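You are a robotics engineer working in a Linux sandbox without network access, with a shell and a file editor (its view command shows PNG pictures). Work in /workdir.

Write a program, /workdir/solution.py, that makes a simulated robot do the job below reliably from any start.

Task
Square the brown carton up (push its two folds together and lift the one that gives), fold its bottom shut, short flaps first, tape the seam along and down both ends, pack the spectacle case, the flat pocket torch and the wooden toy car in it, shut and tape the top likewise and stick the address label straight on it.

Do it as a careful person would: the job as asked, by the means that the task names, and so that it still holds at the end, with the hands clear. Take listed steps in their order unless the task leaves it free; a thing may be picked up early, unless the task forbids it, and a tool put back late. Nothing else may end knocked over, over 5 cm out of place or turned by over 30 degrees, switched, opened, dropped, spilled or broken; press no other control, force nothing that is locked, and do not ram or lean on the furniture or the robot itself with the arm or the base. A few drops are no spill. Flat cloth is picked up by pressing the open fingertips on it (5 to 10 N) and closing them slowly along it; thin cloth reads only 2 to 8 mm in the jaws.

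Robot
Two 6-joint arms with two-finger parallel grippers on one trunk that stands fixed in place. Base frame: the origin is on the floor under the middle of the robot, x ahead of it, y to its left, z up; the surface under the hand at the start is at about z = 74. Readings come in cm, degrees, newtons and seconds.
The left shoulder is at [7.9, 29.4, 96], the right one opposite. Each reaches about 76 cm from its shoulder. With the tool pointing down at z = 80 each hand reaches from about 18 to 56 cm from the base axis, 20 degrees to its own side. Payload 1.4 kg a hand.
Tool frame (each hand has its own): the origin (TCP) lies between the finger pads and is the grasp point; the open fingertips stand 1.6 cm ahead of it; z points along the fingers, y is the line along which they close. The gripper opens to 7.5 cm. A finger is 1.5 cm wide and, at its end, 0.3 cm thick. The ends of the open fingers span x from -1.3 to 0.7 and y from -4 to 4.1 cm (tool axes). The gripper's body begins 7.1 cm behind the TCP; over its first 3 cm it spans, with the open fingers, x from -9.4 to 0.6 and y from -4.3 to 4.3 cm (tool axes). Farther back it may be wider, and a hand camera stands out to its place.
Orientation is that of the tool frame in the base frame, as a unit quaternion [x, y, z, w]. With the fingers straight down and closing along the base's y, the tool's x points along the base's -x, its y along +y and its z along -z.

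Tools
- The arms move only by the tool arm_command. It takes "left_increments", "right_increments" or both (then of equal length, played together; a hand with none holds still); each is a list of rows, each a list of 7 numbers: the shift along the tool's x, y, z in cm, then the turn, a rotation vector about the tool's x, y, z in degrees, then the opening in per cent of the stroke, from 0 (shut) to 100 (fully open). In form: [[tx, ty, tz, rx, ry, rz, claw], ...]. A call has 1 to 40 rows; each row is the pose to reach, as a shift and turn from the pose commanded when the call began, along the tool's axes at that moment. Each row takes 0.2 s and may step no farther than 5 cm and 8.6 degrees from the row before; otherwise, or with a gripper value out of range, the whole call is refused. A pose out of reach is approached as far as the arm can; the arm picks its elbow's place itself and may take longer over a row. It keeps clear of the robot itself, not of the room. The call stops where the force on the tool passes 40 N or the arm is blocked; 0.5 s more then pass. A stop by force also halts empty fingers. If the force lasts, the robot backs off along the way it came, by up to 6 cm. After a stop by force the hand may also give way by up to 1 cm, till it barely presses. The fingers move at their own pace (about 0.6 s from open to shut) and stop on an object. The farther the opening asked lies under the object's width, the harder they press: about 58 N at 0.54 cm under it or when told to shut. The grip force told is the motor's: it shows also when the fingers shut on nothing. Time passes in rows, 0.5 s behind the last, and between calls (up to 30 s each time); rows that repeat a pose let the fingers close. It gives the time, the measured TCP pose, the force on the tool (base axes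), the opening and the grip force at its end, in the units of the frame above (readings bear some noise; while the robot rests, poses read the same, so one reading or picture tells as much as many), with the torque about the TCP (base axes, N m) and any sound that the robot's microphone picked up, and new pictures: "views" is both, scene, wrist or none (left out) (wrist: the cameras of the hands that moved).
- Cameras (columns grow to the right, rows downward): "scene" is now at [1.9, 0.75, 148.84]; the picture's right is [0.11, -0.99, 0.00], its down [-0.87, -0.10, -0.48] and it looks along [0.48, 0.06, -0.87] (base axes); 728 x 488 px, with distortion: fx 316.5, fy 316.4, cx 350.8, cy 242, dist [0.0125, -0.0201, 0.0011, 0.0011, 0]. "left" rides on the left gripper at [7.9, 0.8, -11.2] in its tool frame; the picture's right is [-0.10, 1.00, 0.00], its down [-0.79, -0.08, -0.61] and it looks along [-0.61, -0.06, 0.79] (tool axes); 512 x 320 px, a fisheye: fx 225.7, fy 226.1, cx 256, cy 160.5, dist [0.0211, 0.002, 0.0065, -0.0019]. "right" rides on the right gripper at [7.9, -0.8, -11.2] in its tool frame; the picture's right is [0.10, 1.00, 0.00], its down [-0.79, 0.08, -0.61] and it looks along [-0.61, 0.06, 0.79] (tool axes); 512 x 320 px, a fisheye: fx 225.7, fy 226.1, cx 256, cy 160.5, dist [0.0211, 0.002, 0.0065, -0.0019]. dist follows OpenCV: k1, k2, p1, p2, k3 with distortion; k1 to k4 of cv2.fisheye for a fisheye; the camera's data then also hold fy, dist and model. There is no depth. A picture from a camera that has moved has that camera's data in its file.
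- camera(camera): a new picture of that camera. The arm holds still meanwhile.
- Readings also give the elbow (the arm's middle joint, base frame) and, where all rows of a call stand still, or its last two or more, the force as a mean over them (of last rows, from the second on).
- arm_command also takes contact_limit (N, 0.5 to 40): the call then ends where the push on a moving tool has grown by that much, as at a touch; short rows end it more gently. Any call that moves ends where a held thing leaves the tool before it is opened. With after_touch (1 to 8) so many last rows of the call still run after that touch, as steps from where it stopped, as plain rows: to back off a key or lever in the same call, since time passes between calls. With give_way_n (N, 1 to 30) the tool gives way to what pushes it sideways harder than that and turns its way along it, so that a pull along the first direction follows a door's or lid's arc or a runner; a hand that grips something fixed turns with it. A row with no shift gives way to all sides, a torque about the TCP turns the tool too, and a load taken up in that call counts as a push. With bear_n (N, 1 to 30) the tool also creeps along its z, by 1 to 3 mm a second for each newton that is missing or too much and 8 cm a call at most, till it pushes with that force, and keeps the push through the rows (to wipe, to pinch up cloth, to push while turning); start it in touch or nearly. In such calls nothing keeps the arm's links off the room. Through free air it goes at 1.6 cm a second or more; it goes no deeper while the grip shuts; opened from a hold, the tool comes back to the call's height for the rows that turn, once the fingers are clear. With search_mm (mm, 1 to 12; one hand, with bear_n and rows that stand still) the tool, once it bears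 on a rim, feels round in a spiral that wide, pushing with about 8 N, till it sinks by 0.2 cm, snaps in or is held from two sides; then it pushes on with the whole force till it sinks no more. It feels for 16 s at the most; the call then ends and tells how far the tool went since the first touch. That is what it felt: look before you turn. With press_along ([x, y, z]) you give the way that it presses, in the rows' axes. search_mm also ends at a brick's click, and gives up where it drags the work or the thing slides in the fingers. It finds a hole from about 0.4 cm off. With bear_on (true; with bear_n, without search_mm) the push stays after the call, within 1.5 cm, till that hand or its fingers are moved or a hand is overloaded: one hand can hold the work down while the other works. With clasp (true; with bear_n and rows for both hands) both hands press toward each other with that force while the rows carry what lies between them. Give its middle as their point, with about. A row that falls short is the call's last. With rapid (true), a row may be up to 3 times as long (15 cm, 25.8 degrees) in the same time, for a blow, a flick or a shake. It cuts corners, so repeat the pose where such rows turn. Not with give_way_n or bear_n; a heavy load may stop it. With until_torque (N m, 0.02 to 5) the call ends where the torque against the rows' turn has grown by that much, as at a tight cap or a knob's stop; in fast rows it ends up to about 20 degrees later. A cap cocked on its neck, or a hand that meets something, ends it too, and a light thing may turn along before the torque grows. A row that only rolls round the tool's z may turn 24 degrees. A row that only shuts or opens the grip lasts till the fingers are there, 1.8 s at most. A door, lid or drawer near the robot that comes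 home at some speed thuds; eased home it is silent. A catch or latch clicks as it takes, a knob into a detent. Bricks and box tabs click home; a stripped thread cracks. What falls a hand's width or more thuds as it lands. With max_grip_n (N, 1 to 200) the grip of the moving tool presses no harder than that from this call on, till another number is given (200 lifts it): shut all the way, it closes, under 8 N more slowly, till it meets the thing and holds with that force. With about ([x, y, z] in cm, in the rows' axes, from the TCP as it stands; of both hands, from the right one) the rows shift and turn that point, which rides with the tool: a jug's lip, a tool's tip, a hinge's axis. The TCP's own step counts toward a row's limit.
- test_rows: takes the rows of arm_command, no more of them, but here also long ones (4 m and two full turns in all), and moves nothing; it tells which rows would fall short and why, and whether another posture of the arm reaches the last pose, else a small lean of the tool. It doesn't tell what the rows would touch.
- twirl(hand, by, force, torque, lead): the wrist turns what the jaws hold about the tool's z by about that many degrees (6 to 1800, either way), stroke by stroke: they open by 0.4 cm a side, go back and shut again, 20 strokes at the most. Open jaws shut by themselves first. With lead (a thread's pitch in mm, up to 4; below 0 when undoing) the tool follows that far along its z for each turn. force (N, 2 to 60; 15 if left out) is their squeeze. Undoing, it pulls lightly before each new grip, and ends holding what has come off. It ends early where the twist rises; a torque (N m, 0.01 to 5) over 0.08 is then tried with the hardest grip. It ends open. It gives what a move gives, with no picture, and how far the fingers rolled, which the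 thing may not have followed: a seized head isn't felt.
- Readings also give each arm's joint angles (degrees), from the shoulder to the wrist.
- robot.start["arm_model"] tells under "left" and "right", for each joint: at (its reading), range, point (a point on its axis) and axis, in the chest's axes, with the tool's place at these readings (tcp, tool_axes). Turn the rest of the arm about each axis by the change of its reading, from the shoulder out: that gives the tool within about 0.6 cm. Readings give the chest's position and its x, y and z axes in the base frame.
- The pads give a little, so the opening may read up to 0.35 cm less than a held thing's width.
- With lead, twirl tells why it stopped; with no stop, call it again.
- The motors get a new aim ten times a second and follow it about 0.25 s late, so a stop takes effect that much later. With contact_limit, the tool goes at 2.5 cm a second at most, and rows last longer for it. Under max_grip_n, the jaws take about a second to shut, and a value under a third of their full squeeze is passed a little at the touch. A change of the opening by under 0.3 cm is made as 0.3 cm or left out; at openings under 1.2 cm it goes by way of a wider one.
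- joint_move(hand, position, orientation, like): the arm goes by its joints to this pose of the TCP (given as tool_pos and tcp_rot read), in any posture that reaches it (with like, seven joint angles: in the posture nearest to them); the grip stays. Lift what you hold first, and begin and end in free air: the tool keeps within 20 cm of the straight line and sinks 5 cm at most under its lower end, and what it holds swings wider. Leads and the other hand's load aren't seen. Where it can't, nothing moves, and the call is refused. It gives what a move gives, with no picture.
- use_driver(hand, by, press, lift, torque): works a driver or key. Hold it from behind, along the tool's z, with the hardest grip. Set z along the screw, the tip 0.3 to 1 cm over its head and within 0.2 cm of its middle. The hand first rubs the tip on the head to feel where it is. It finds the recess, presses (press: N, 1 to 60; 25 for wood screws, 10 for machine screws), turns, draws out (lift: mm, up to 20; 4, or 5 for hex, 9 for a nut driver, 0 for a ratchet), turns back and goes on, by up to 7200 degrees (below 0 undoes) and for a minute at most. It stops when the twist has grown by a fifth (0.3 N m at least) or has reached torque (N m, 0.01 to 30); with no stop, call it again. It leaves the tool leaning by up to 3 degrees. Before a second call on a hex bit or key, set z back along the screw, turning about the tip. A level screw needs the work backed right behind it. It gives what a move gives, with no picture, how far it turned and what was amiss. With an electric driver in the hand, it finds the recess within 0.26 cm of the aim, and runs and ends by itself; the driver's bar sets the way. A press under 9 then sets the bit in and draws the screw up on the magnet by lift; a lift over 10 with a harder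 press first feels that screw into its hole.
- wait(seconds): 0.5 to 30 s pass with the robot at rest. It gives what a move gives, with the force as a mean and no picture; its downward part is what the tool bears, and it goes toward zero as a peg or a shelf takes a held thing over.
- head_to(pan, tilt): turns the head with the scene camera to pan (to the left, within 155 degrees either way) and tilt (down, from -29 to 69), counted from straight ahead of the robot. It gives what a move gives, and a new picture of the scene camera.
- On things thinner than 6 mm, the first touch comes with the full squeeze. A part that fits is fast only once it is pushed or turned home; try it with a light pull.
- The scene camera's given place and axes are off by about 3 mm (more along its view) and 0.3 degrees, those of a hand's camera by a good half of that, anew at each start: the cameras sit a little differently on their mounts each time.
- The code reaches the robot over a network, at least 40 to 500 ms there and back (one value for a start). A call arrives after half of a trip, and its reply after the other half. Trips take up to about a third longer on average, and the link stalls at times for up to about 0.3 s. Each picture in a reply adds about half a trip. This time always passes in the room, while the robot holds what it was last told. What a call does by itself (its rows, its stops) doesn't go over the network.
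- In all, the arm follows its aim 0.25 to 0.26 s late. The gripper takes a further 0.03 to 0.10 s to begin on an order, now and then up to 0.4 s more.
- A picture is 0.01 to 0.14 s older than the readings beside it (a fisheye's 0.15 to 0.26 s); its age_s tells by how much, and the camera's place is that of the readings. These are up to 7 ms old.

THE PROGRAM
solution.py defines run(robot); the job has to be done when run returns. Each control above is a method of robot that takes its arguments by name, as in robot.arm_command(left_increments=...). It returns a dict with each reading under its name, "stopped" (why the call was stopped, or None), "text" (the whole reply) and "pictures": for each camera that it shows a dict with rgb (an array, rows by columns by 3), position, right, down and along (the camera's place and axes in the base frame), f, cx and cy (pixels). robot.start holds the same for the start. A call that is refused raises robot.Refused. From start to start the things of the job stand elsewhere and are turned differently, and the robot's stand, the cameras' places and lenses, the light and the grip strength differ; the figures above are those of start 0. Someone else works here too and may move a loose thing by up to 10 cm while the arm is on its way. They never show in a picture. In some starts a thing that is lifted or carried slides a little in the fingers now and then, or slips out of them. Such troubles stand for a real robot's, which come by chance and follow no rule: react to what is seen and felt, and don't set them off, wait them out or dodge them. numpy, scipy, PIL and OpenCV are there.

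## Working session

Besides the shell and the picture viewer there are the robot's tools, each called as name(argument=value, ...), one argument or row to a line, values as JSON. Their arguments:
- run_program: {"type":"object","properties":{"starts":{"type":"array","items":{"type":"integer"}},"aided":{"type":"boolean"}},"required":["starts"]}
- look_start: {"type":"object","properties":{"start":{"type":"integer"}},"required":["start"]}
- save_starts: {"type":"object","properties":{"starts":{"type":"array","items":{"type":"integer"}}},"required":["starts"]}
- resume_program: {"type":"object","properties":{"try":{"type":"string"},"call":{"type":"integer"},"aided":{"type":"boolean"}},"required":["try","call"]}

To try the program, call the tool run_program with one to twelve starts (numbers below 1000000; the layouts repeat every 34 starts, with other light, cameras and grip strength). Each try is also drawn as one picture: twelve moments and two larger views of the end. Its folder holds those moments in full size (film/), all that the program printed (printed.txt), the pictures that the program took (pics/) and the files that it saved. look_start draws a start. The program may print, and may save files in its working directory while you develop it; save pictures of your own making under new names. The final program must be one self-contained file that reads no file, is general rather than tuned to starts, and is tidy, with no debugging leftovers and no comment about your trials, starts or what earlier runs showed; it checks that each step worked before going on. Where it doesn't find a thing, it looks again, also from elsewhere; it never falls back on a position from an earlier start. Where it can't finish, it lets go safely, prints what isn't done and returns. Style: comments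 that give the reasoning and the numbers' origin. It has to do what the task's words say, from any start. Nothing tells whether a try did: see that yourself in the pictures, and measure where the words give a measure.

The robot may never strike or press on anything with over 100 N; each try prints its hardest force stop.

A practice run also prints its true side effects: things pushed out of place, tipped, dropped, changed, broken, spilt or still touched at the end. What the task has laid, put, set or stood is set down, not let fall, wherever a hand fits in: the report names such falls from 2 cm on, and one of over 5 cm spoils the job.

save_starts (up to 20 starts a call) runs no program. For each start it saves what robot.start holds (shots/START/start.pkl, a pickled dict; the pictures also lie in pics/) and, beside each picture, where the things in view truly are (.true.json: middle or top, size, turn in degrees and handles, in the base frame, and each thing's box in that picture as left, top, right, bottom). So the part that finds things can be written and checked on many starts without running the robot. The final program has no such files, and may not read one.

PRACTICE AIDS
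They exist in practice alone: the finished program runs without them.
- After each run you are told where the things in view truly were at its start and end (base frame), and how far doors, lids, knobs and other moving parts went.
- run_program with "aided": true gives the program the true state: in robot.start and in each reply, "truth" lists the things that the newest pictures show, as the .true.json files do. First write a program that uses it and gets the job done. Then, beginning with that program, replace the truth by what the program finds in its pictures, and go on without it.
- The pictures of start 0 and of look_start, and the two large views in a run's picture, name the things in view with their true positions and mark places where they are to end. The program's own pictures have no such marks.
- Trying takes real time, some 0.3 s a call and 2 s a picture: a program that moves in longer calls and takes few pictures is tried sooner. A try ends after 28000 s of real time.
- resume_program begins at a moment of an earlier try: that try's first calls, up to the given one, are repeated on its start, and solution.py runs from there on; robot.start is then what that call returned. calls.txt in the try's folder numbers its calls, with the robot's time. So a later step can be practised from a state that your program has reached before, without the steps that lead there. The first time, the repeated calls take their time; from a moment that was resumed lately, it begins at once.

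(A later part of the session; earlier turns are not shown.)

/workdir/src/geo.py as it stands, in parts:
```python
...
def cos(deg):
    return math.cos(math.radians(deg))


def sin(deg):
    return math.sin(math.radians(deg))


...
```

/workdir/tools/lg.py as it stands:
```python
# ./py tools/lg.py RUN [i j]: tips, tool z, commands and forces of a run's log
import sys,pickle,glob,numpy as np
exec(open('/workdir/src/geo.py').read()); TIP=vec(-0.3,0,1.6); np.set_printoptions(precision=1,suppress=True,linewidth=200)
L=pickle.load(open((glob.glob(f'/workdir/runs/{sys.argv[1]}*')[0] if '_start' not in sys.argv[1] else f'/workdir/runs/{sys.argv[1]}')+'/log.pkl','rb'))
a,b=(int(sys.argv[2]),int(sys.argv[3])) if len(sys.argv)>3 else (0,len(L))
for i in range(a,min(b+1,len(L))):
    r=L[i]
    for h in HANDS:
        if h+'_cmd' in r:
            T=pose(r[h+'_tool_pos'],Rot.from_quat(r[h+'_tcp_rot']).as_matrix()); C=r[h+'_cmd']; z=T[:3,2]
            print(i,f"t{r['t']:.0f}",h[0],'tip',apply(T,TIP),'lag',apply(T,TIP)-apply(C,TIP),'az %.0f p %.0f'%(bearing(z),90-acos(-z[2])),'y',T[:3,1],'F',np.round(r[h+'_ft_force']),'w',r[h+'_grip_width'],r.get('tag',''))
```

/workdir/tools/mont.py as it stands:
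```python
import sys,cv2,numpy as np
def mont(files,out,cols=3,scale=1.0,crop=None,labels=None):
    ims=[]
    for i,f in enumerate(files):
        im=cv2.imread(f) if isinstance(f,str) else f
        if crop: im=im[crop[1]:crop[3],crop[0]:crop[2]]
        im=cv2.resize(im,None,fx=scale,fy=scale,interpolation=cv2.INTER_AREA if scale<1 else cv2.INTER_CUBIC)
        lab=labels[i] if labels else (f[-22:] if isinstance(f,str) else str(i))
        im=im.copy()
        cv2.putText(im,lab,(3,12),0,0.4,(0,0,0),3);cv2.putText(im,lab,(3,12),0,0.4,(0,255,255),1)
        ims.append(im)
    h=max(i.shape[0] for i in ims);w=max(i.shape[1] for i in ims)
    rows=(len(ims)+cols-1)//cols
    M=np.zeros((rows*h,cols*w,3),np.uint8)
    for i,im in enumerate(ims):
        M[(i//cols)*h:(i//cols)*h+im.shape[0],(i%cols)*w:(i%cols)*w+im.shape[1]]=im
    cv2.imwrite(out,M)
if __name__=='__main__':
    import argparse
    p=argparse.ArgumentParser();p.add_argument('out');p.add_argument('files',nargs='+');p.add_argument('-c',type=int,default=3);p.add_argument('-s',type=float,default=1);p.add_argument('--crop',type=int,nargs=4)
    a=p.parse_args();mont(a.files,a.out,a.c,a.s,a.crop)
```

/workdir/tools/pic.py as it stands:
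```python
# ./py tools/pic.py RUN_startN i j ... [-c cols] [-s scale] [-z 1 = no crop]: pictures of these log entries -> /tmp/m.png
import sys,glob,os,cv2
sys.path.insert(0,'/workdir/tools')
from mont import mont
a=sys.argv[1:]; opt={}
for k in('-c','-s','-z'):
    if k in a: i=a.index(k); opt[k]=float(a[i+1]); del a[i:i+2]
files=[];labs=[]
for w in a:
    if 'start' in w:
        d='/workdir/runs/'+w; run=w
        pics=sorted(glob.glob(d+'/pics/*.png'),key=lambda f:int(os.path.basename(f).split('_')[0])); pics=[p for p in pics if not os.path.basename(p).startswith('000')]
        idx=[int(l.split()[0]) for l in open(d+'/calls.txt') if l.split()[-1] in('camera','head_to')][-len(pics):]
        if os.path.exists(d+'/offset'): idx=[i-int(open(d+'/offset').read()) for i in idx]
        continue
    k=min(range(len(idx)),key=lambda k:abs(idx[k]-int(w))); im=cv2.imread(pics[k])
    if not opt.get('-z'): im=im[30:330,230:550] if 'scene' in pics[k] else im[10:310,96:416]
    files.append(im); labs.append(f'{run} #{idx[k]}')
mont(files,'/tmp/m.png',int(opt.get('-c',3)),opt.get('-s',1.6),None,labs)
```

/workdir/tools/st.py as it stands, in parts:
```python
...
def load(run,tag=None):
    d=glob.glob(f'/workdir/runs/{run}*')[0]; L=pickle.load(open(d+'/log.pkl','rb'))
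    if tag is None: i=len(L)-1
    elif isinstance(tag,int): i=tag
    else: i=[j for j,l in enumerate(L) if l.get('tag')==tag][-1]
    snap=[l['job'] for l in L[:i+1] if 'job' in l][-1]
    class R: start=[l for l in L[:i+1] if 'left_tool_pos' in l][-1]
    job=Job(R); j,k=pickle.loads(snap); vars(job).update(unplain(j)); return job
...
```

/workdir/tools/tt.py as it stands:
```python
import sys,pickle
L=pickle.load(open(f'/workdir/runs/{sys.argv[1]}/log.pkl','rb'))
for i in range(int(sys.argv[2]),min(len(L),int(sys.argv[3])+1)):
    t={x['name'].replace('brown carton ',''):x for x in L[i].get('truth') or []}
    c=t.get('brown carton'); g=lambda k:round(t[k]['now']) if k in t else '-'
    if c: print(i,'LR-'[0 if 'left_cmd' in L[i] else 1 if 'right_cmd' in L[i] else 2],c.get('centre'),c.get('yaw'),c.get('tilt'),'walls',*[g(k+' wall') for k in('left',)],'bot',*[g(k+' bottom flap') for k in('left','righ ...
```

View /tmp/m.png

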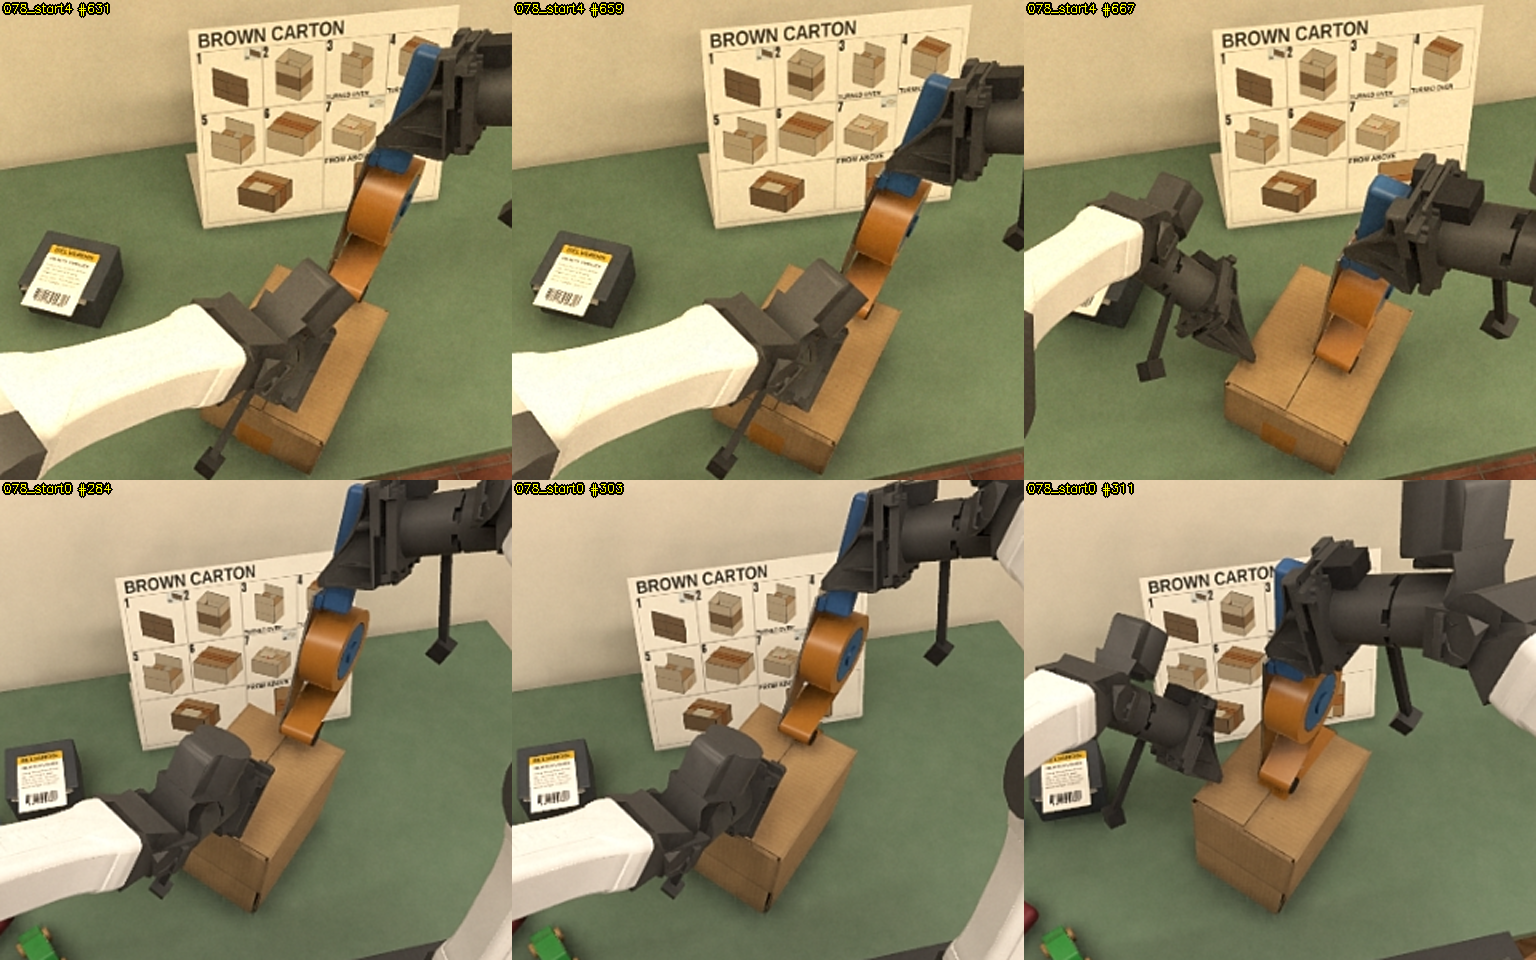

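```bash
cd /workdir && cat > tools/slides.py <<'E'
import sys,glob,os,re
for d in sorted(sum([glob.glob('/workdir/runs/%s*'%a) for a in sys.argv[1:]],[])):
    L=open(d+'/printed.txt').read().split('\n')
    for i,l in enumerate(L):
        if l.startswith('== slide_to'):
            j=i
            while L[j-1].startswith('   seen') or L[j-1].startswith('  plan') or L[j-1].startswith('#'): j-=1
            rows=[re.match(r'\s+seen \[(.*?)\] (\S+) ',x) for x in L[j:i]]
            if sum(map(bool,rows))>1: print(os.path.basename(d)[2:].replace('start',''),l.split()[2],' > '.join('%s %s %s'%(*r[1].split()[:2],r[2]) for r in rows if r),'z',[r for r in rows if r][0][1].split()[2])
E
./py tools/slides.py 078; for s in 3 20 10; do echo "--- $s"; sed -n '/== tape_seam/,$p' runs/078_start$s/printed.txt | grep -v "^ *$" | cut -c1-190 | head -24; done; grep -h "   tape " runs/07[678]*/printed.txt | tr '\n' ';'
```

```text
8_0 #268 47.3 -22.3 -53 > 42.7 -19.4 -46 z 87.
8_1 #220 47.4 -22.1 -58 > 41.9 -19.2 -49 z 87.
8_1 #544 46.6 -22.8 -59 > 43. -18.8 -51 z 79.4
8_10 #268 47.3 -22. -56 > 43.7 -19.3 -49 z 87.
8_17 #214 46.7 -22.4 -55 > 42.5 -18.7 -47 z 87.
8_17 #388 45.5 -23.9 -67 > 46.1 -22.4 -60 z 79.4
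8_17 #497 46.5 -23.2 -56 > 43.5 -18.1 -55 > 43.5 -18.1 -55 > 42. -19.5 -47 z 79.4
8_20 #168 48.5 -21.3 -54 > 42.5 -19.2 -48 z 87.
8_22 #174 36.4 -26.9 -69 > 37.6 -26.4 -63 > 37.7 -26.7 -63 > 38.4 -25.7 -58 > 38.5 -25.9 -58 > 39.7 -24.7 -57 z 87.
8_22 #209 47.2 -19.4 -59 > 47.1 -19.3 -59 > 46.2 -18. -52 > 46.3 -18.1 -52 > 38.8 -24.2 -47 z 87.
8_3 #177 46.1 -22.7 -55 > 42.1 -19.1 -47 z 87.
8_4 #189 48.2 -22.2 -56 > 45.2 -16.7 -54 > 45.1 -16.5 -53 > 39.7 -21.5 -48 > 39.7 -21.5 -48 > 41.3 -19.8 -48 z 87.
8_4 #269 43. -20. -43 > 43.1 -20.1 -43 > 42.1 -19.3 -47 z 87.
8_4 #340 43.7 -19.7 -44 > 43.8 -19.8 -44 > 42.6 -18.8 -52 z 87.
8_4 #615 47.5 -22.2 -57 > 44.9 -17.1 -55 > 45. -17. -56 > 44.4 -17.2 -51 > 44.4 -17.3 -50 > 38.1 -23.1 -42 z 79.4
--- 3
== tape_seam #236 t518 cpu26
   seen [ 42. -19.  87.] -46 90 moved [-0.1  0.1] err [-0.2  0.2 -0. ] 1 true shear [89.2] tilt 90
   tape 2831 2597
   seen [ 44.6 -16.5  87. ] -46 90 moved [2.5 2.5] err [-0.1  0.3 -0. ] 0 true shear [89.2] tilt 90
== lay_over #244 t542 cpu28
   seen [ 44.5 -16.5  87. ] -46 90 moved [-0.1  0. ] err [-0.2  0.3 -0. ] 0 true shear [89.2] tilt 90
   tape 2749 2526
   seen [ 47.2 -13.9  87. ] -46 90 moved [2.7 2.6] err [-0.   0.3 -0. ] 0 true shear [89.2] tilt 90
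== lay_over #254 t576 cpu29
   seen [ 47.2 -14.1  87. ] -46 90 moved [ 0.1 -0.1] err [ 0.1  0.1 -0. ] 0 true shear [89.2] tilt 90
   tape 2628 2370
   seen [ 49.7 -11.4  87. ] -45 90 moved [2.5 2.7] err [-0.   0.1 -0. ] 0 true shear [89.2] tilt 90
== lay_over #264 t610 cpu31
   seen [ 49.6 -11.4  87. ] -46 90 moved [-0. -0.] err [-0.1  0.1 -0. ] -1 true shear [89.2] tilt 90
   tape 2562 2307
   seen [52.1 -8.5 87. ] -45 90 moved [2.4 2.9] err [-0.1  0.3 -0. ] 0 true shear [89.2] tilt 90
== lay_over #274 t644 cpu32
FAILED Failed('the carton did not swing over') ['turn_over:2353']
--- 20
== tape_seam #236 t548 cpu27
   seen [ 43.1 -19.1  87. ] -46 90 moved [-0.1  0.1] err [ 0.3  0.1 -0. ] 0 true shear [88.6] tilt 90
   tape 2758 2342
   seen [ 45.7 -16.9  87. ] -45 90 moved [2.6 2.3] err [ 0.3  0.1 -0. ] -1 true shear [88.6] tilt 90
== lay_over #244 t574 cpu28
   seen [ 45.9 -17.1  87. ] -44 90 moved [ 0.2 -0.2] err [ 0.5 -0.2 -0. ] 0 true shear [88.6] tilt 90
   tape 81 2220
== lay_over #253 t608 cpu30
   seen [55.7 -9.4 82.3] -44 90 moved [9.  6.5] err [-0.9 -3.4 -5. ] 0 true shear [88.6] tilt 90
   seen [54.8 -9.6 82.3] -40 90 moved [-0.9 -0.2] err [-1.8 -3.6 -5. ] 4 true shear [88.6] tilt 90
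   seen [59.8 -4.5 82.3] -41 90 moved [5.  5.1] err [-1.8 -3.  -5. ] 2 true shear [88.6] tilt 90
   seen [60.3 -4.6 82.3] -39 90 moved [ 0.5 -0.1] err [-1.6 -3.4 -5. ] 4 true shear [88.6] tilt 90
   seen [63.  -2.4 82.3] -36 90 moved [2.7 2.2] err [-0.9 -4.1 -5. ] 0 true shear [88.6] tilt 90
   seen [63.  -2.6 82.3] -36 90 moved [ 0.  -0.2] err [-0.9 -4.3 -5. ] 0 true shear [88.6] tilt 90
   seen [64.8  1.3 82.3] -21 90 moved [1.8 3.9] err [-0.1 -4.2 -5. ] 4 true shear [88.6] tilt 90
   seen [65.1  1.3 82.3] -20 90 moved [0.2 0. ] err [ 0.2 -4.2 -5. ] 5 true shear [88.6] tilt 90
   seen [65.2  1.6 82.3] -19 90 moved [0.2 0.3] err [ 0.4 -4.2 -5. ] 4 true shear [88.6] tilt 90
   seen [65.1  1.6 82.3] -18 90 moved [-0.1  0. ] err [ 0.3 -4.2 -5. ] 5 true shear [88.6] tilt 90
   seen [65.8  4.1 82.3] -13 90 moved [0.6 2.5] err [ 0.9 -4.3 -5. ] 4 true shear [88.6] tilt 90
FAILED Missed('cannot get hold of a flap') ['turn_over:2357', 'stand_up:1746', 'grasp_flap:1680']
--- 10
== tape_seam #332 t655 cpu26
FAILED Failed('found no place to turn the carton over') ['turn_over:2347', 'choose_lying_place:2316']
   tape 229 2291;   tape 2564 2359;   tape 2368 2135;   tape 317 2089;   tape 1820 1708;   tape 97 1637;   tape 2147 1791;   tape 61 1620;   tape 706 2261;   tape 392 2446;   tape 2574 2405;   tape 332 2150;   tape 2208 1790;   tape 1944 1736;   tape 36 1691;   tape 330 2485;   tape 2758 2342;   tape 81 2220;   tape 2831 2597;   tape 2749 2526;   tape 2628 2370;   tape 2562 2307;   tape 2514 2324;   tape 175 2298;
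```

```bash
cd /workdir && ./py tools/tt.py 078_start20 237 262;  ./py tools/lg.py 078_start20 240 252; ./py tools/lg.py 078_start3 240 243; grep -n "" runs/078_start20/calls.txt | sed -n 240,243p | cut -c1-200; ./py tools/pic.py 078_start20 239 243 252 254 256 078_start3 243 -c 3 -s 1.5
```

```text
237 L [37.0, -24.9, 87.1] -46.0 90 walls 89 bot 90 90 90 90 top -1 1 1 2 
238 R [37.0, -24.9, 87.1] -46.0 90 walls 89 bot 90 90 90 90 top -1 1 1 2 
239 - [37.0, -24.9, 87.1] -46.0 90 walls 89 bot 90 90 90 90 top -1 1 1 2 
240 - [39.4, -23.1, 89.6] -44.0 94 walls 89 bot 90 90 90 90 top -1 1 1 1 
241 L [39.7, -22.8, 87.1] -44.0 90 walls 89 bot 90 90 90 90 top -1 1 1 1 
242 L [39.7, -22.8, 87.1] -44.0 90 walls 89 bot 90 90 90 90 top -1 1 1 1 
243 - [39.7, -22.8, 87.1] -44.0 90 walls 89 bot 90 90 90 90 top -1 1 1 1 
244 - [39.7, -22.8, 87.1] -44.0 90 walls 89 bot 90 90 90 90 top -1 1 1 1 lay_over
245 L [39.7, -22.8, 87.1] -44.0 90 walls 89 bot 90 90 90 90 top - 1 1 1 
246 R [39.7, -22.8, 87.1] -44.0 90 walls - bot - - - - top - - - - 
247 L [39.7, -22.8, 87.1] -44.0 90 walls 89 bot 90 90 90 90 top -1 1 1 1 
248 R [39.7, -22.8, 87.1] -44.0 90 walls 89 bot 90 90 90 90 top -1 1 1 1 
249 - [39.7, -22.8, 87.1] -44.0 90 walls 89 bot 90 90 90 90 top -1 1 1 1 
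250 - [48.8, -13.8, 90.1] -45.0 142 walls 89 bot 90 90 90 90 top -1 1 1 1 
251 L [56.6, -6.0, 79.2] -44.0 90 walls 89 bot 90 90 90 90 top -1 1 0 1 
252 L [56.6, -6.0, 79.2] -44.0 90 walls 89 bot 90 90 90 90 top -1 1 0 1 
253 - [56.6, -6.0, 79.2] -44.0 90 walls 89 bot 90 90 - 90 top -1 1 0 1 lay_over
254 - [56.6, -6.0, 79.2] -44.0 90 walls 89 bot 90 90 - 90 top -1 1 0 1 
255 R [56.6, -6.0, 79.2] -44.0 90 walls 89 bot 90 90 90 90 top -1 1 0 1 
256 L [56.6, -6.0, 79.2] -44.0 90 walls 89 bot 90 90 - 90 top -1 1 0 1 
257 - [56.6, -6.0, 79.2] -44.0 90 walls 89 bot 90 90 - 90 top -1 1 0 1 
258 L [58.4, -3.9, 79.2] -42.0 90 walls 89 bot 90 90 - 90 top -1 1 0 1 
259 L [61.6, -1.5, 79.2] -43.0 90 walls 89 bot 90 90 - 90 top -1 1 0 0 
260 L [61.6, -1.5, 79.2] -43.0 90 walls 89 bot 90 90 - 90 top -1 1 0 0 
261 L [61.6, -1.5, 79.2] -43.0 90 walls 89 bot 90 90 - 90 top -1 1 0 0 
262 - [61.6, -1.5, 79.2] -43.0 90 walls 89 bot 90 90 - 90 top -1 1 0 0 
241 t573 l tip [ 34.6 -11.1  86.5] lag [-0.1 -0.1  0.2] az -46 p 54 y [-0.6  0.6 -0.6] F [-2.  1.  1.] w 0.0 
241 t573 r tip [ 51.4 -27.9  86.1] lag [-0.  -0.  -0.1] az 73 p 27 y [ 0.9 -0.4 -0.2] F [-1.  1.  0.] w 0.0 
242 t574 l tip [31.8 -8.1 88.3] lag [-0.1 -0.   0. ] az -46 p 55 y [-0.6  0.6 -0.6] F [ 1. -2. -1.] w 0.0 
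242 t574 r tip [ 54.2 -30.9  88.5] lag [-0.  -0.2  0.2] az 73 p 27 y [ 0.9 -0.4 -0.2] F [-2.  2.  1.] w 0.0 
245 t580 l tip [  9.4  54.6 102.3] lag [-0.1  0.2 -0.1] az 82 p 80 y [-1.   0.1  0. ] F [ 1. -1. -2.] w 0.0 
246 t584 r tip [  9.5 -54.4 102.4] lag [ 0.1 -0.1  0.1] az -80 p 80 y [1.  0.1 0. ] F [ 1. -1. -0.] w 0.0 
247 t591 l tip [31.8 -9.3 85.7] lag [-0.4  0.1  0.2] az -37 p 29 y [0.7 0.7 0.3] F [-0. -0.  1.] w 0.0 
248 t595 r tip [ 53.3 -30.5  85.6] lag [-0.1 -0.1  0.1] az 79 p 26 y [ 0.9 -0.3 -0.2] F [-2.  1.  0.] w 0.0 
251 t607 l tip [37.  -8.8 86.5] lag [-0.1 -0.1  0.2] az -36 p 28 y [0.7 0.7 0.3] F [-1.  0. -0.] w 0.0 
251 t607 r tip [ 54.1 -25.3  86.2] lag [ 0.  0. -0.] az 79 p 25 y [ 0.9 -0.3 -0.3] F [ 2. -1. -0.] w 0.0 
252 t608 l tip [34.2 -6.  88.3] lag [-0.  -0.1  0.1] az -37 p 29 y [0.7 0.7 0.3] F [ 1. -2. -1.] w 0.0 
252 t608 r tip [ 57.  -28.1  88.4] lag [0.1 0.  0.2] az 79 p 25 y [ 0.9 -0.3 -0.2] F [-3.  2.  1.] w 0.0 
241 t541 l tip [ 33.8 -10.8  86.3] lag [ 0.1 -0.1  0.1] az -46 p 55 y [-0.6  0.6 -0.6] F [-1.  3. -0.] w 0.0 
241 t541 r tip [ 50.2 -27.8  86.1] lag [ 0.  -0.  -0.2] az 72 p 27 y [ 0.9 -0.4 -0.2] F [ 0.  1. -1.] w 0.0 
242 t542 l tip [31.1 -7.9 88. ] lag [ 0.2 -0.2 -0.2] az -47 p 55 y [-0.6  0.6 -0.6] F [ 1. -2. -0.] w 0.0 
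242 t542 r tip [ 53.  -30.8  88.2] lag [ 0.  -0.1 -0.1] az 72 p 27 y [ 0.9 -0.4 -0.2] F [-2.  2.  1.] w 0.0 
240:240 569.2 s arm_command
241:241 572.9 s arm_command
242:242 574.1 s arm_command
243:243 574.3 s camera
```

View /tmp/m.png

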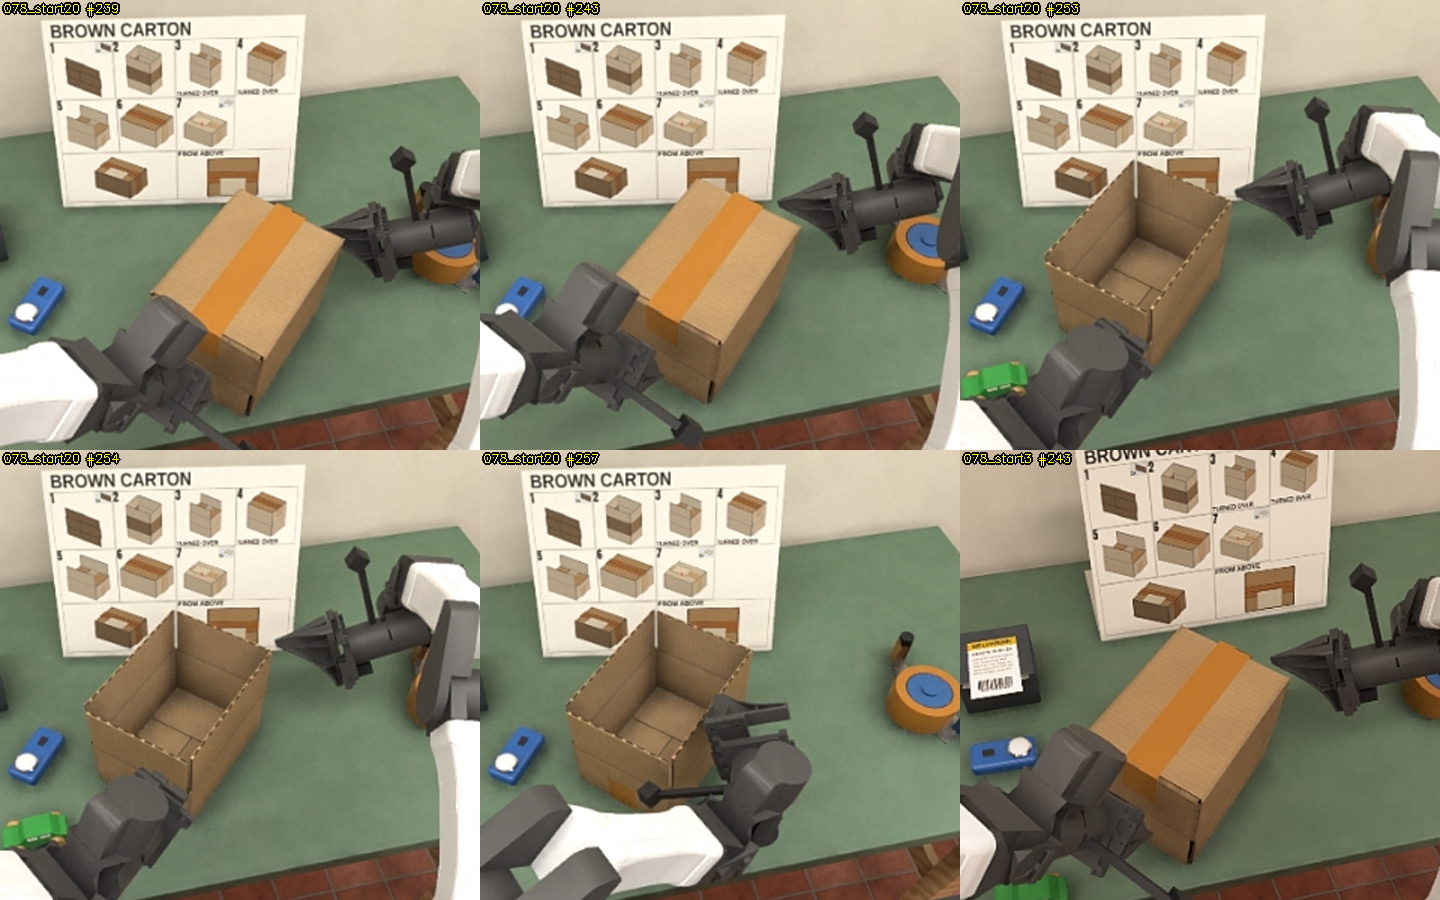

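```bash
cd /workdir && cat > tools/layover.py <<'E'
import sys,pickle,glob,os,numpy as np
from scipy.spatial.transform import Rotation as R
np.set_printoptions(precision=2,suppress=True)
for d in sorted(sum([glob.glob('/workdir/runs/%s*'%a) for a in sys.argv[1:]],[])):
    if not os.path.exists(d+'/log.pkl'): continue
    L=pickle.load(open(d+'/log.pkl','rb'))
    def tr(i): return {x['name'].replace('brown carton ',''):x for x in L[i].get('truth') or []}.get('brown carton')
    for e,l in enumerate(L):
        if l.get('tag')=='lay_over':
            js=[k for k in range(e-8,e) if 'left_cmd' in L[k] and 'right_cmd' in L[k]]
            if len(js)<2: continue
            j=js[-2]; mid=j-1; c=tr(j-2)
            if not c or not tr(mid) or not tr(j): continue
            seam=np.array([np.cos(np.radians(c['yaw'])),np.sin(np.radians(c['yaw'])),0])
            s=''
            for h,sg in(('left',1),('right',-1)):
                M=R.from_quat(L[mid][h+'_tcp_rot']).as_matrix(); s+=' %s in-tool %s F %.0f'%(h[0],M.T@seam*sg,-sg*seam@L[mid][h+'_ft_force'])
            print(os.path.basename(d).ljust(12),e,s,'mid z',tr(mid)['centre'][2],'tilt',tr(mid)['tilt'],'end z',tr(j)['centre'][2],tr(j)['tilt'])
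E
./py tools/layover.py 06 07; ./py tools/tt.py 078_start10 328 333
```

```text
064_start3   52  l in-tool [-0.45 -0.04  0.89] F 10 r in-tool [-0.01 -0.85  0.52] F 9 mid z 91.3 tilt 176 end z 90.5 180
075_start3   217  l in-tool [-0.45 -0.04  0.89] F 13 r in-tool [-0.02 -0.86  0.52] F 13 mid z 91.6 tilt 174 end z 90.5 180
076_start17  348  l in-tool [-0.43 -0.04  0.9 ] F 7 r in-tool [-0.03 -0.84  0.53] F 9 mid z 91.2 tilt 176 end z 90.5 180
076_start3   222  l in-tool [-0.44 -0.05  0.9 ] F 15 r in-tool [ 0.   -0.9   0.43] F 15 mid z 90.0 tilt 96 end z 87.1 90
076_start3   232  l in-tool [ 0.02 -0.22  0.97] F 9 r in-tool [0.03 0.9  0.44] F 10 mid z 88.4 tilt 93 end z 87.1 90
076_start3   241  l in-tool [ 0.22 -0.09  0.97] F 18 r in-tool [0.02 0.84 0.54] F 16 mid z 95.7 tilt 140 end z 90.5 180
077_start0   501  l in-tool [ 0.04 -0.77  0.64] F 15 r in-tool [-0.01 -0.89  0.46] F 17 mid z 94.0 tilt 130 end z 87.1 90
077_start0   510  l in-tool [-0.44 -0.04  0.9 ] F 11 r in-tool [ 0.01 -0.85  0.53] F 12 mid z 91.4 tilt 175 end z 90.5 180
077_start1   276  l in-tool [ 0.03 -0.8   0.6 ] F 15 r in-tool [-0.01 -0.85  0.53] F 12 mid z 91.1 tilt 93 end z 87.1 90
077_start1   285  l in-tool [-0.46 -0.01  0.89] F 11 r in-tool [0.04 0.86 0.52] F 9 mid z 91.4 tilt 177 end z 90.5 180
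077_start10  336  l in-tool [-0.45 -0.03  0.89] F 11 r in-tool [-0.01 -0.84  0.54] F 11 mid z 91.3 tilt 155 end z 90.5 180
077_start17  280  l in-tool [ 0.05 -0.76  0.64] F 11 r in-tool [ 0.02 -0.84  0.54] F 10 mid z 93.3 tilt 173 end z 90.5 180
077_start20  242  l in-tool [ 0.02 -0.79  0.61] F 14 r in-tool [-0.   -0.84  0.54] F 12 mid z 90.9 tilt 92 end z 87.1 90
077_start20  251  l in-tool [-0.45 -0.01  0.89] F 10 r in-tool [-0.05 -0.8   0.59] F 8 mid z 90.5 tilt 146 end z 90.5 180
078_start1   296  l in-tool [ 0.02 -0.8   0.6 ] F 16 r in-tool [-0.02 -0.85  0.52] F 14 mid z 89.5 tilt 92 end z 87.1 90
078_start1   306  l in-tool [ 0.01 -0.8   0.6 ] F 14 r in-tool [-0.02 -0.86  0.51] F 13 mid z 89.5 tilt 92 end z 87.1 90
078_start1   315  l in-tool [-0.45 -0.01  0.89] F 16 r in-tool [0.04 0.86 0.52] F 14 mid z 91.9 tilt 166 end z 90.5 180
078_start17  284  l in-tool [ 0.05 -0.78  0.63] F 15 r in-tool [-0.1  -0.87  0.49] F 14 mid z 93.6 tilt 157 end z 90.5 180
078_start20  244  l in-tool [ 0.02 -0.79  0.61] F 14 r in-tool [-0.01 -0.89  0.45] F 13 mid z 89.6 tilt 94 end z 87.1 90
078_start20  253  l in-tool [-0.46 -0.    0.89] F 9 r in-tool [-0.05 -0.85  0.52] F 12 mid z 90.1 tilt 142 end z 79.2 90
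078_start3   244  l in-tool [ 0.02 -0.8   0.61] F 14 r in-tool [ 0.01 -0.9   0.44] F 15 mid z 89.4 tilt 92 end z 87.1 90
078_start3   254  l in-tool [ 0.01 -0.79  0.61] F 17 r in-tool [ 0.01 -0.86  0.51] F 14 mid z 89.3 tilt 92 end z 87.1 90
078_start3   264  l in-tool [-0.33 -0.07  0.94] F 18 r in-tool [ 0.03 -0.87  0.49] F 16 mid z 90.1 tilt 91 end z 87.1 90
078_start3   274  l in-tool [-0.34 -0.21  0.92] F 20 r in-tool [0.07 0.86 0.51] F 19 mid z 91.9 tilt 97 end z 87.1 90
078_start4   408  l in-tool [ 0.02 -0.78  0.62] F 12 r in-tool [-0.01 -0.85  0.52] F 13 mid z 90.2 tilt 102 end z 87.1 90
078_start4   417  l in-tool [-0.45 -0.02  0.89] F 13 r in-tool [-0.04 -0.8   0.6 ] F 11 mid z 91.2 tilt 156 end z 90.5 180
328 R [40.5, -25.5, 87.1] -42.0 90 walls 89 bot 90 - 90 90 top 0 0 1 1 
329 R [40.5, -25.5, 87.1] -42.0 90 walls 89 bot 90 - 90 90 top 0 0 1 1 
330 L [40.5, -25.5, 87.1] -42.0 90 walls - bot - - - - top - - - - 
331 - [40.5, -25.5, 87.1] -42.0 90 walls - bot - - - - top - - - - 
332 - [40.5, -25.5, 87.1] -42.0 90 walls - bot - - - - top - - - - tape_seam
333 - [40.5, -25.5, 87.1] -42.0 90 walls - bot - - - - top - - - - 
```

```bash
cd /workdir && ./py tools/tt.py 078_start4 172 189;  ./py tools/lg.py 078_start4 174 189; ./py tools/lg.py 078_start17 209 214; ./py tools/pic.py 078_start0 358 362 366 078_start4 175 178 -c 3 -s 1.5; grep -v "^ *$" runs/078_start2/printed.txt | cut -c1-200 | head -40
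```

```text
172 R [41.7, -26.5, 87.1] -56.0 90 walls 90 bot 87 87 52 50 top -1 - 0 2 
173 - [41.7, -26.5, 87.1] -56.0 90 walls 90 bot 87 87 52 50 top -1 - 0 2 finish_long_flap
174 L [41.7, -26.5, 87.1] -56.0 90 walls - bot - - - - top - - - - shut_end
175 L [41.7, -26.5, 87.1] -56.0 90 walls 90 bot 87 87 52 50 top -1 - 0 2 
176 R [41.7, -26.5, 87.1] -56.0 90 walls 90 bot 87 87 52 50 top -1 1 0 - 
177 - [41.7, -26.5, 87.1] -56.0 90 walls 90 bot 87 87 52 50 top -1 1 0 - 
178 L [39.0, -21.3, 87.1] -53.0 90 walls 90 bot 87 87 51 50 top -1 1 0 - 
179 - [39.0, -21.3, 87.1] -53.0 90 walls 90 bot 87 87 51 50 top -1 1 0 - 
180 L [39.0, -21.3, 87.1] -53.0 90 walls 90 bot 87 87 51 50 top -1 1 0 - 
181 R [39.0, -21.3, 87.1] -53.0 90 walls 90 bot 87 87 51 50 top -1 1 0 - 
182 - [39.0, -21.3, 87.1] -53.0 90 walls 90 bot 87 87 51 50 top -1 1 0 - 
183 L [34.0, -26.8, 87.1] -47.0 90 walls 90 bot 87 87 51 50 top -1 1 2 - 
184 - [34.0, -26.8, 87.1] -47.0 90 walls 90 bot 87 87 51 50 top -1 1 2 - 
185 L [34.0, -26.8, 87.1] -47.0 90 walls 90 bot 87 87 51 50 top -1 1 - 0 
186 R [34.0, -26.8, 87.1] -47.0 90 walls 90 bot 87 87 51 50 top -1 1 2 - 
187 - [34.0, -26.8, 87.1] -47.0 90 walls 90 bot 87 87 51 50 top -1 1 2 - 
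188 L [35.6, -25.0, 87.1] -47.0 90 walls 90 bot 87 87 51 50 top -1 1 - 0 
189 - [35.6, -25.0, 87.1] -47.0 90 walls 90 bot 87 87 51 50 top -1 1 - 0 slide_to
174 t436 l tip [  9.6  54.4 102.3] lag [ 0.1  0.1 -0. ] az 81 p 80 y [-1.   0.1 -0. ] F [ 0.  1. -2.] w 1.6 shut_end
175 t443 l tip [39.8 -9.5 87.1] lag [-0.   0.3  0. ] az -40 p 26 y [0.7 0.5 0.5] F [ 0. -1.  0.] w 0.0 
176 t447 r tip [ 56.3 -34.5  87. ] lag [-0.   0.  -0.1] az 62 p 27 y [0.4 0.3 0.9] F [ 1. -2. -0.] w 0.0 
178 t455 l tip [32.6 -8.6 89.1] lag [ 0.1 -0.1  0. ] az -40 p 25 y [0.7 0.5 0.5] F [ 2. -2. -0.] w 0.0 
178 t455 r tip [ 52.4 -30.6  89. ] lag [-0.   0.  -0.1] az 62 p 27 y [0.4 0.3 0.9] F [-2.  2.  1.] w 0.0 
180 t460 l tip [36.4 -4.6 87. ] lag [ 0.   0.1 -0. ] az -53 p 45 y [-0.4  0.6 -0.7] F [-1.  0.  2.] w 0.0 
181 t462 r tip [ 54.1 -28.8  86.9] lag [ 0.  -0.1 -0.1] az 70 p 26 y [0.4 0.3 0.9] F [-4.  2.  1.] w 0.0 
183 t470 l tip [ 29.5 -11.6  89. ] lag [-0.  -0.1 -0. ] az -54 p 45 y [-0.4  0.6 -0.7] F [ 2. -2.  0.] w 0.0 
183 t470 r tip [ 51.5 -31.4  89.2] lag [-0.1  0.1  0.1] az 70 p 26 y [0.4 0.3 0.9] F [-3.  2. -0.] w 0.0 
185 t472 l tip [ 29.6 -10.4  87.2] lag [-0.1  0.1  0.2] az -48 p 45 y [-0.5  0.5 -0.7] F [1. 1. 2.] w 0.0 
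186 t473 r tip [ 49.8 -32.4  87.2] lag [0.2 0.2 0.1] az 70 p 27 y [0.4 0.3 0.9] F [-1.  0.  0.] w 0.0 
188 t481 l tip [31.5 -9.6 89.1] lag [ 0.  -0.1  0. ] az -48 p 45 y [-0.5  0.5 -0.7] F [ 1. -0.  1.] w 0.0 
188 t481 r tip [ 53.5 -29.5  89. ] lag [-0.1  0.  -0. ] az 70 p 27 y [0.4 0.3 0.9] F [-4.  2.  0.] w 0.0 
209 t476 l tip [  9.5  54.5 102.2] lag [ 0.1  0.1 -0.1] az 82 p 80 y [-1.   0.1 -0. ] F [0. 0. 0.] w 1.57 shut_end
210 t483 l tip [37.8 -9.8 87. ] lag [-0.2  0.2 -0.1] az -55 p 15 y [ 0.8  0.6 -0. ] F [1. 0. 1.] w 0.0 
211 t487 r tip [ 55.  -34.4  87. ] lag [-0.1 -0.  -0.1] az 63 p 27 y [0.4 0.3 0.9] F [ 1. -0. -2.] w 0.0 
213 t493 l tip [32.6 -8.5 89.1] lag [ 0.  -0.1  0. ] az -55 p 15 y [0.8 0.6 0. ] F [ 2. -0. -2.] w 0.0 
213 t493 r tip [ 52.4 -30.5  89. ] lag [-0.1  0.  -0. ] az 63 p 27 y [0.4 0.3 0.9] F [-2.  1.  1.] w 0.0 
== survey #3 t7 cpu1
== moved flat pocket torch #18 t60 cpu37
== moved tape gun #30 t82 cpu38
== slide_carton #57 t115 cpu39
   seen [ 47.5 -33.5  74.7] -112 3 moved [ 0.2 -0.2] err [ 0.1  0.  -0. ] 0 true shear [2.0] tilt 0
   seen [ 47.9 -32.9  74.7] -113 3 moved [ 0.1 -0. ] err [ 0.2 -0.  -0. ] 0 true shear [2.0] tilt 0
   seen [ 48.8 -30.5  74.9] -112 -4 moved [0.5 1.7] err [-0.2 -0.1  1. ] 1 true shear [2.0] tilt 0
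   seen [ 49.8 -29.3  74.9] -114 -4 moved [0.5 0.5] err [-0.2 -0.1  1. ] 1 true shear [2.0] tilt 0
  plan -0.9 slide the carton ((15, 20, 0, 10), (25, 0, 0, 10)) l label@1=-0.3 r own@5=1.9
   seen [ 51.2 -28.   74.9] -118 -4 moved [0.7 0.5] err [-0.2 -0.   1.1] 1 true shear [2.0] tilt 0
  plan -1.7 slide the carton ((15, 20, 0, 10), (15, 0, 0, 10)) l label@1=-1.1 r own@5=1.0
   seen [ 51.5 -26.4  74.8] -122 -3 moved [-0.3  0.9] err [-0.1 -0.1  0.8] 1 true shear [2.0] tilt 0
  plan -2.7 slide the carton ((15, 40, 0, 5), (35, 0, 0, 5)) l label@1=-2.0 r own@5=1.0
FAILED Failed('found no way to slide the carton') ['square_up:1622', 'slide_carton:1549']
```

View /tmp/m.png

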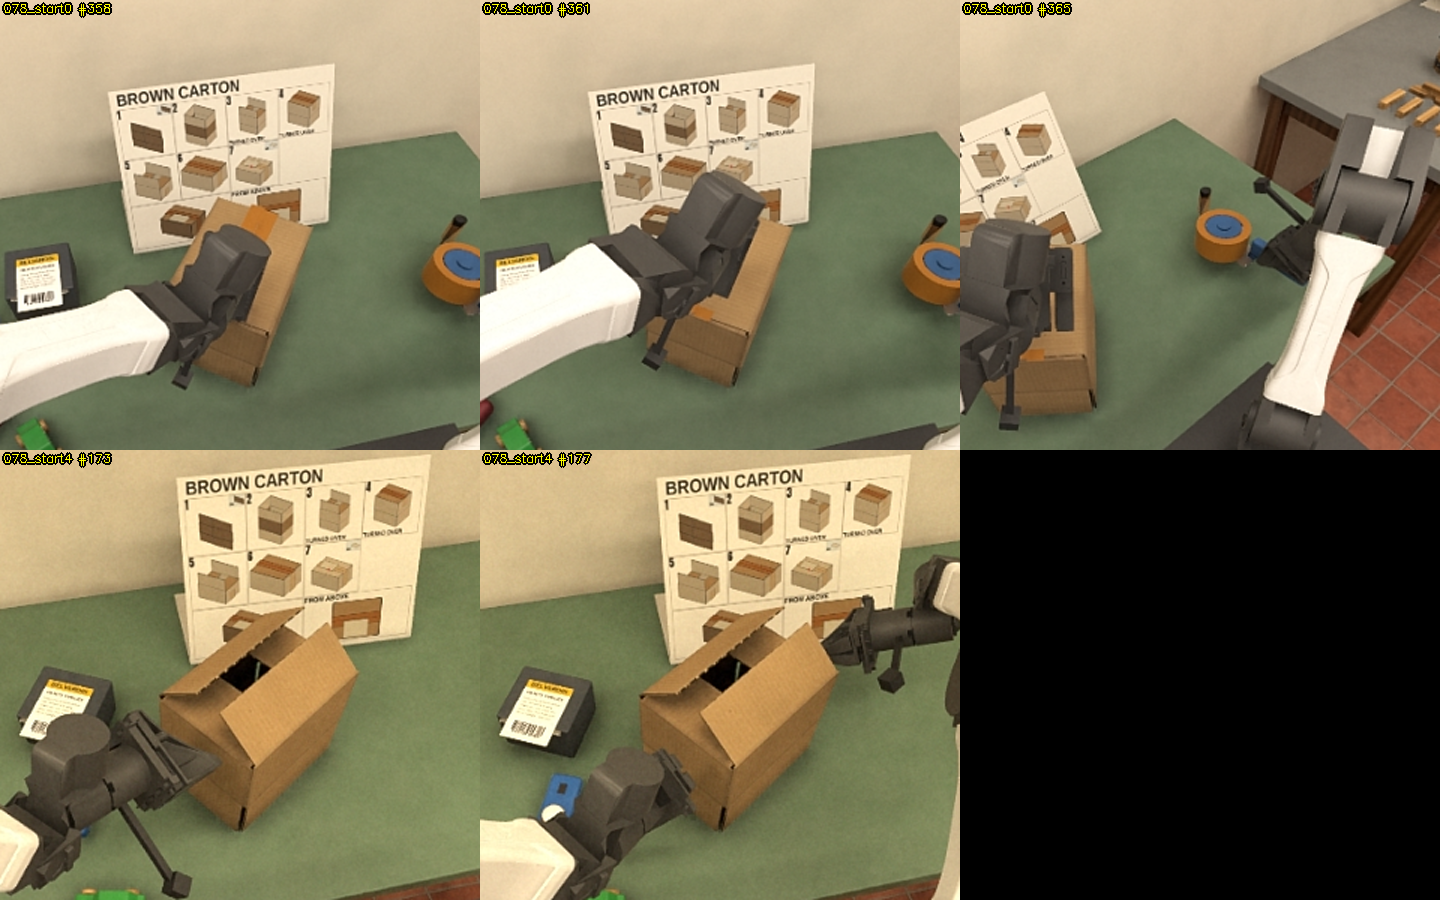

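```bash
cd /workdir && ./py tools/lg.py 078_start2 60 135 | grep -v "p 80" | awk '{k=$1; if(k==p){print a " || " $0} a=$0; p=k}' | sed -E 's/ az -?[0-9]+ p -?[0-9]+ y \[[^]]*\]//g; s/ w 0.0//g; s/ t[0-9]+ / /g' | cut -c1-190 | awk 'NR>8 && NR<26 || NR>36 && NR<50'; ./py tools/lg.py 078_start2 72 72;  ./py tools/tt.py 078_start2 58 135 | awk '{print $1,$3,$4,$5,$6,$7,$9}' | uniq -f1 | head -40
```

```text
81 l tip [ 51.6 -15.1  76.5] lag [0.4 0.5 0. ] F [-2.  6.  1.]  || 81 r tip [ 38.2 -49.8  74.4] lag [-0.1 -0.4 -0.3] F [ 1. -5. -0.] 
82 l tip [ 51.6 -15.2  76.4] lag [ 0.6  0.8 -0.1] F [-2.  6.  3.]  || 82 r tip [ 38.2 -49.7  74.4] lag [-0.2 -0.8 -0.3] F [-1. -6.  1.] 
83 l tip [ 51.5 -15.4  76.6] lag [ 1.3  1.8 -0.8] F [6. 3. 2.]  || 83 r tip [ 38.1 -49.7  74.8] lag [-0.4 -2.  -0.9] F [-2. -7.  0.] 
84 l tip [ 51.3 -15.7  76.5] lag [ 2.2  3.2 -1.5] F [ 4. 12.  5.]  || 84 r tip [ 38.1 -49.4  74.8] lag [-0.7 -3.4 -1.8] F [ -6. -10.   0.] 
85 l tip [ 51.2 -15.9  76.6] lag [ 3.3  4.5 -2.4] F [ 4. 18.  3.]  || 85 r tip [ 38.2 -49.3  75.1] lag [-0.9 -4.8 -2.6] F [ -5. -18.  -1.] 
86 l tip [ 51.1 -16.2  76.7] lag [ 4.3  5.4 -3. ] F [ 9. 17.  3.]  || 86 r tip [ 38.3 -49.2  75. ] lag [-1.1 -5.8 -3.5] F [ -9. -18.   1.] 
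87 l tip [ 51.3 -15.9  76.4] lag [ 2.8  3.7 -1.4] F [ 3. 17.  7.]  || 87 r tip [ 38.5 -49.3  78.3] lag [-0.7 -4.2 -2.2] F [ -4. -17.   1.] 
88 l tip [ 51.7 -15.4  76. ] lag [1.2 1.3 0.1] F [-3. 11.  9.]  || 88 r tip [ 40.1 -48.   85.3] lag [-0.5 -4.9 -1.7] F [ -6. -17.   4.] 
89 l tip [ 51.8 -15.1  76. ] lag [ 0.4 -0.1  1. ] F [-3.  6. 10.]  || 89 r tip [ 38.  -50.   74.8] lag [-0.1 -0.3 -0.1] F [-2.  1.  0.] 
90 l tip [ 50.3 -12.5  81.9] lag [-0.1 -0.2 -0.1] F [ 3. -2. -1.]  || 90 r tip [ 35.  -52.4  81.7] lag [-0.   0.1 -0.1] F [ 1. -1.  0.] 
98 l tip [ 56.2 -12.9  76.3] lag [-0.1 -0.   0.4] F [-3.  2.  2.]  || 98 r tip [ 39.7 -53.   75.8] lag [-0.1 -0.   0.1] F [-2.  1.  0.] 
99 l tip [ 56.3 -13.   76.3] lag [-0.  -0.2  0.7] F [-3.  3.  5.]  || 99 r tip [ 39.7 -53.   75.5] lag [-0.1  0.   0.1] F [ 0.  0. -0.] 
100 l tip [ 56.3 -13.1  76.2] lag [ 0.  -0.3  0.9] F [-5.  5.  8.]  || 100 r tip [ 39.7 -53.   75.2] lag [-0.1  0.   0.1] F [-0.  0.  1.] 
107 l tip [ 56.3 -13.   76.5] lag [ 0.  -0.2  0.2] F [ 2. -1. -1.]  || 107 r tip [ 39.8 -52.9  74.1] lag [-0.   0.1 -0.2] F [ 1. -2. -1.] 
108 l tip [ 55.9 -13.2  76.6] lag [-0.   0.  -0.4] F [ 0.  0. -2.]  || 108 r tip [ 39.9 -52.6  75.1] lag [-0.  -0.  -0.1] F [ 1. -0. -1.] 
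109 l tip [ 55.9 -13.2  76.6] lag [-0.   0.  -0.4] F [ 0.  0. -1.]  || 109 r tip [ 39.9 -52.6  75.1] lag [-0. -0.  0.] F [-1.  1. -1.] 
110 l tip [ 55.3 -15.   77.4] lag [ 0.  -0.1  0.3] F [-3.  3.  1.]  || 110 r tip [ 40.5 -50.9  74.8] lag [-0.1  0.  -0.1] F [ 2. -2. -2.] 
133 l tip [48.2 -6.6 75.3] lag [ 0.  -0.  -0.2] F [ 2. -1. -1.]  || 133 r tip [ 31.6 -46.9  74.3] lag [ 0.   0.  -0.1] F [ 0.  0. -2.] 
134 l tip [47.8 -7.  75.6] lag [-0.1  0.  -0.2] F [-0.  0. -0.]  || 134 r tip [ 31.6 -46.3  74.7] lag [-0.1  0.   0.1] F [ 1. -1. -0.] 
135 l tip [47.8 -7.1 75.6] lag [-0.1  0.  -0.2] F [-0.  0. -1.]  || 135 r tip [ 31.7 -46.4  74.5] lag [-0.  -0.1  0.2] F [-1.  1.  2.] 
72 t143 r tip [ 37.1 -52.9  74.1] lag [-0.  -0.   0.1] az 69 p 62 y [0.3 0.8 0.5] F [-1. -0.  1.] w 0.0 
58 [50.3, -26.1, 74.2] -112.0 0 2
61 [50.3, -26.1, 74.2] -112.0 0 -
63 [50.3, -26.1, 74.2] -112.0 0 2
78 [50.4, -26.0, 74.2] -112.0 0 2
79 [50.7, -25.8, 74.2] -113.0 0 2
80 [50.8, -25.5, 74.2] -113.0 0 2
81 [50.8, -25.3, 74.2] -113.0 0 2
82 [50.9, -25.3, 74.2] -113.0 0 2
83 [50.8, -25.4, 74.3] -113.0 0 2
84 [50.8, -25.4, 74.3] -113.0 1 2
86 [50.8, -25.5, 74.3] -113.0 1 2
87 [51.0, -25.5, 75.3] -113.0 6 2
88 [51.4, -25.0, 77.3] -111.0 16 2
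89 [50.9, -25.5, 74.2] -113.0 0 2
93 [50.9, -25.5, 74.2] -113.0 0 -
95 [50.9, -25.5, 74.2] -113.0 0 2
110 [50.9, -25.4, 74.2] -113.0 0 2
111 [51.1, -25.1, 74.2] -113.0 0 2
112 [51.2, -24.7, 74.2] -113.0 0 2
113 [51.4, -24.2, 74.2] -113.0 0 2
114 [51.6, -23.9, 74.2] -113.0 0 2
115 [51.8, -23.5, 74.2] -113.0 0 2
116 [52.0, -23.1, 74.2] -113.0 0 2
120 [52.0, -23.1, 74.2] -113.0 0 -
122 [52.0, -23.1, 74.2] -113.0 0 2
```

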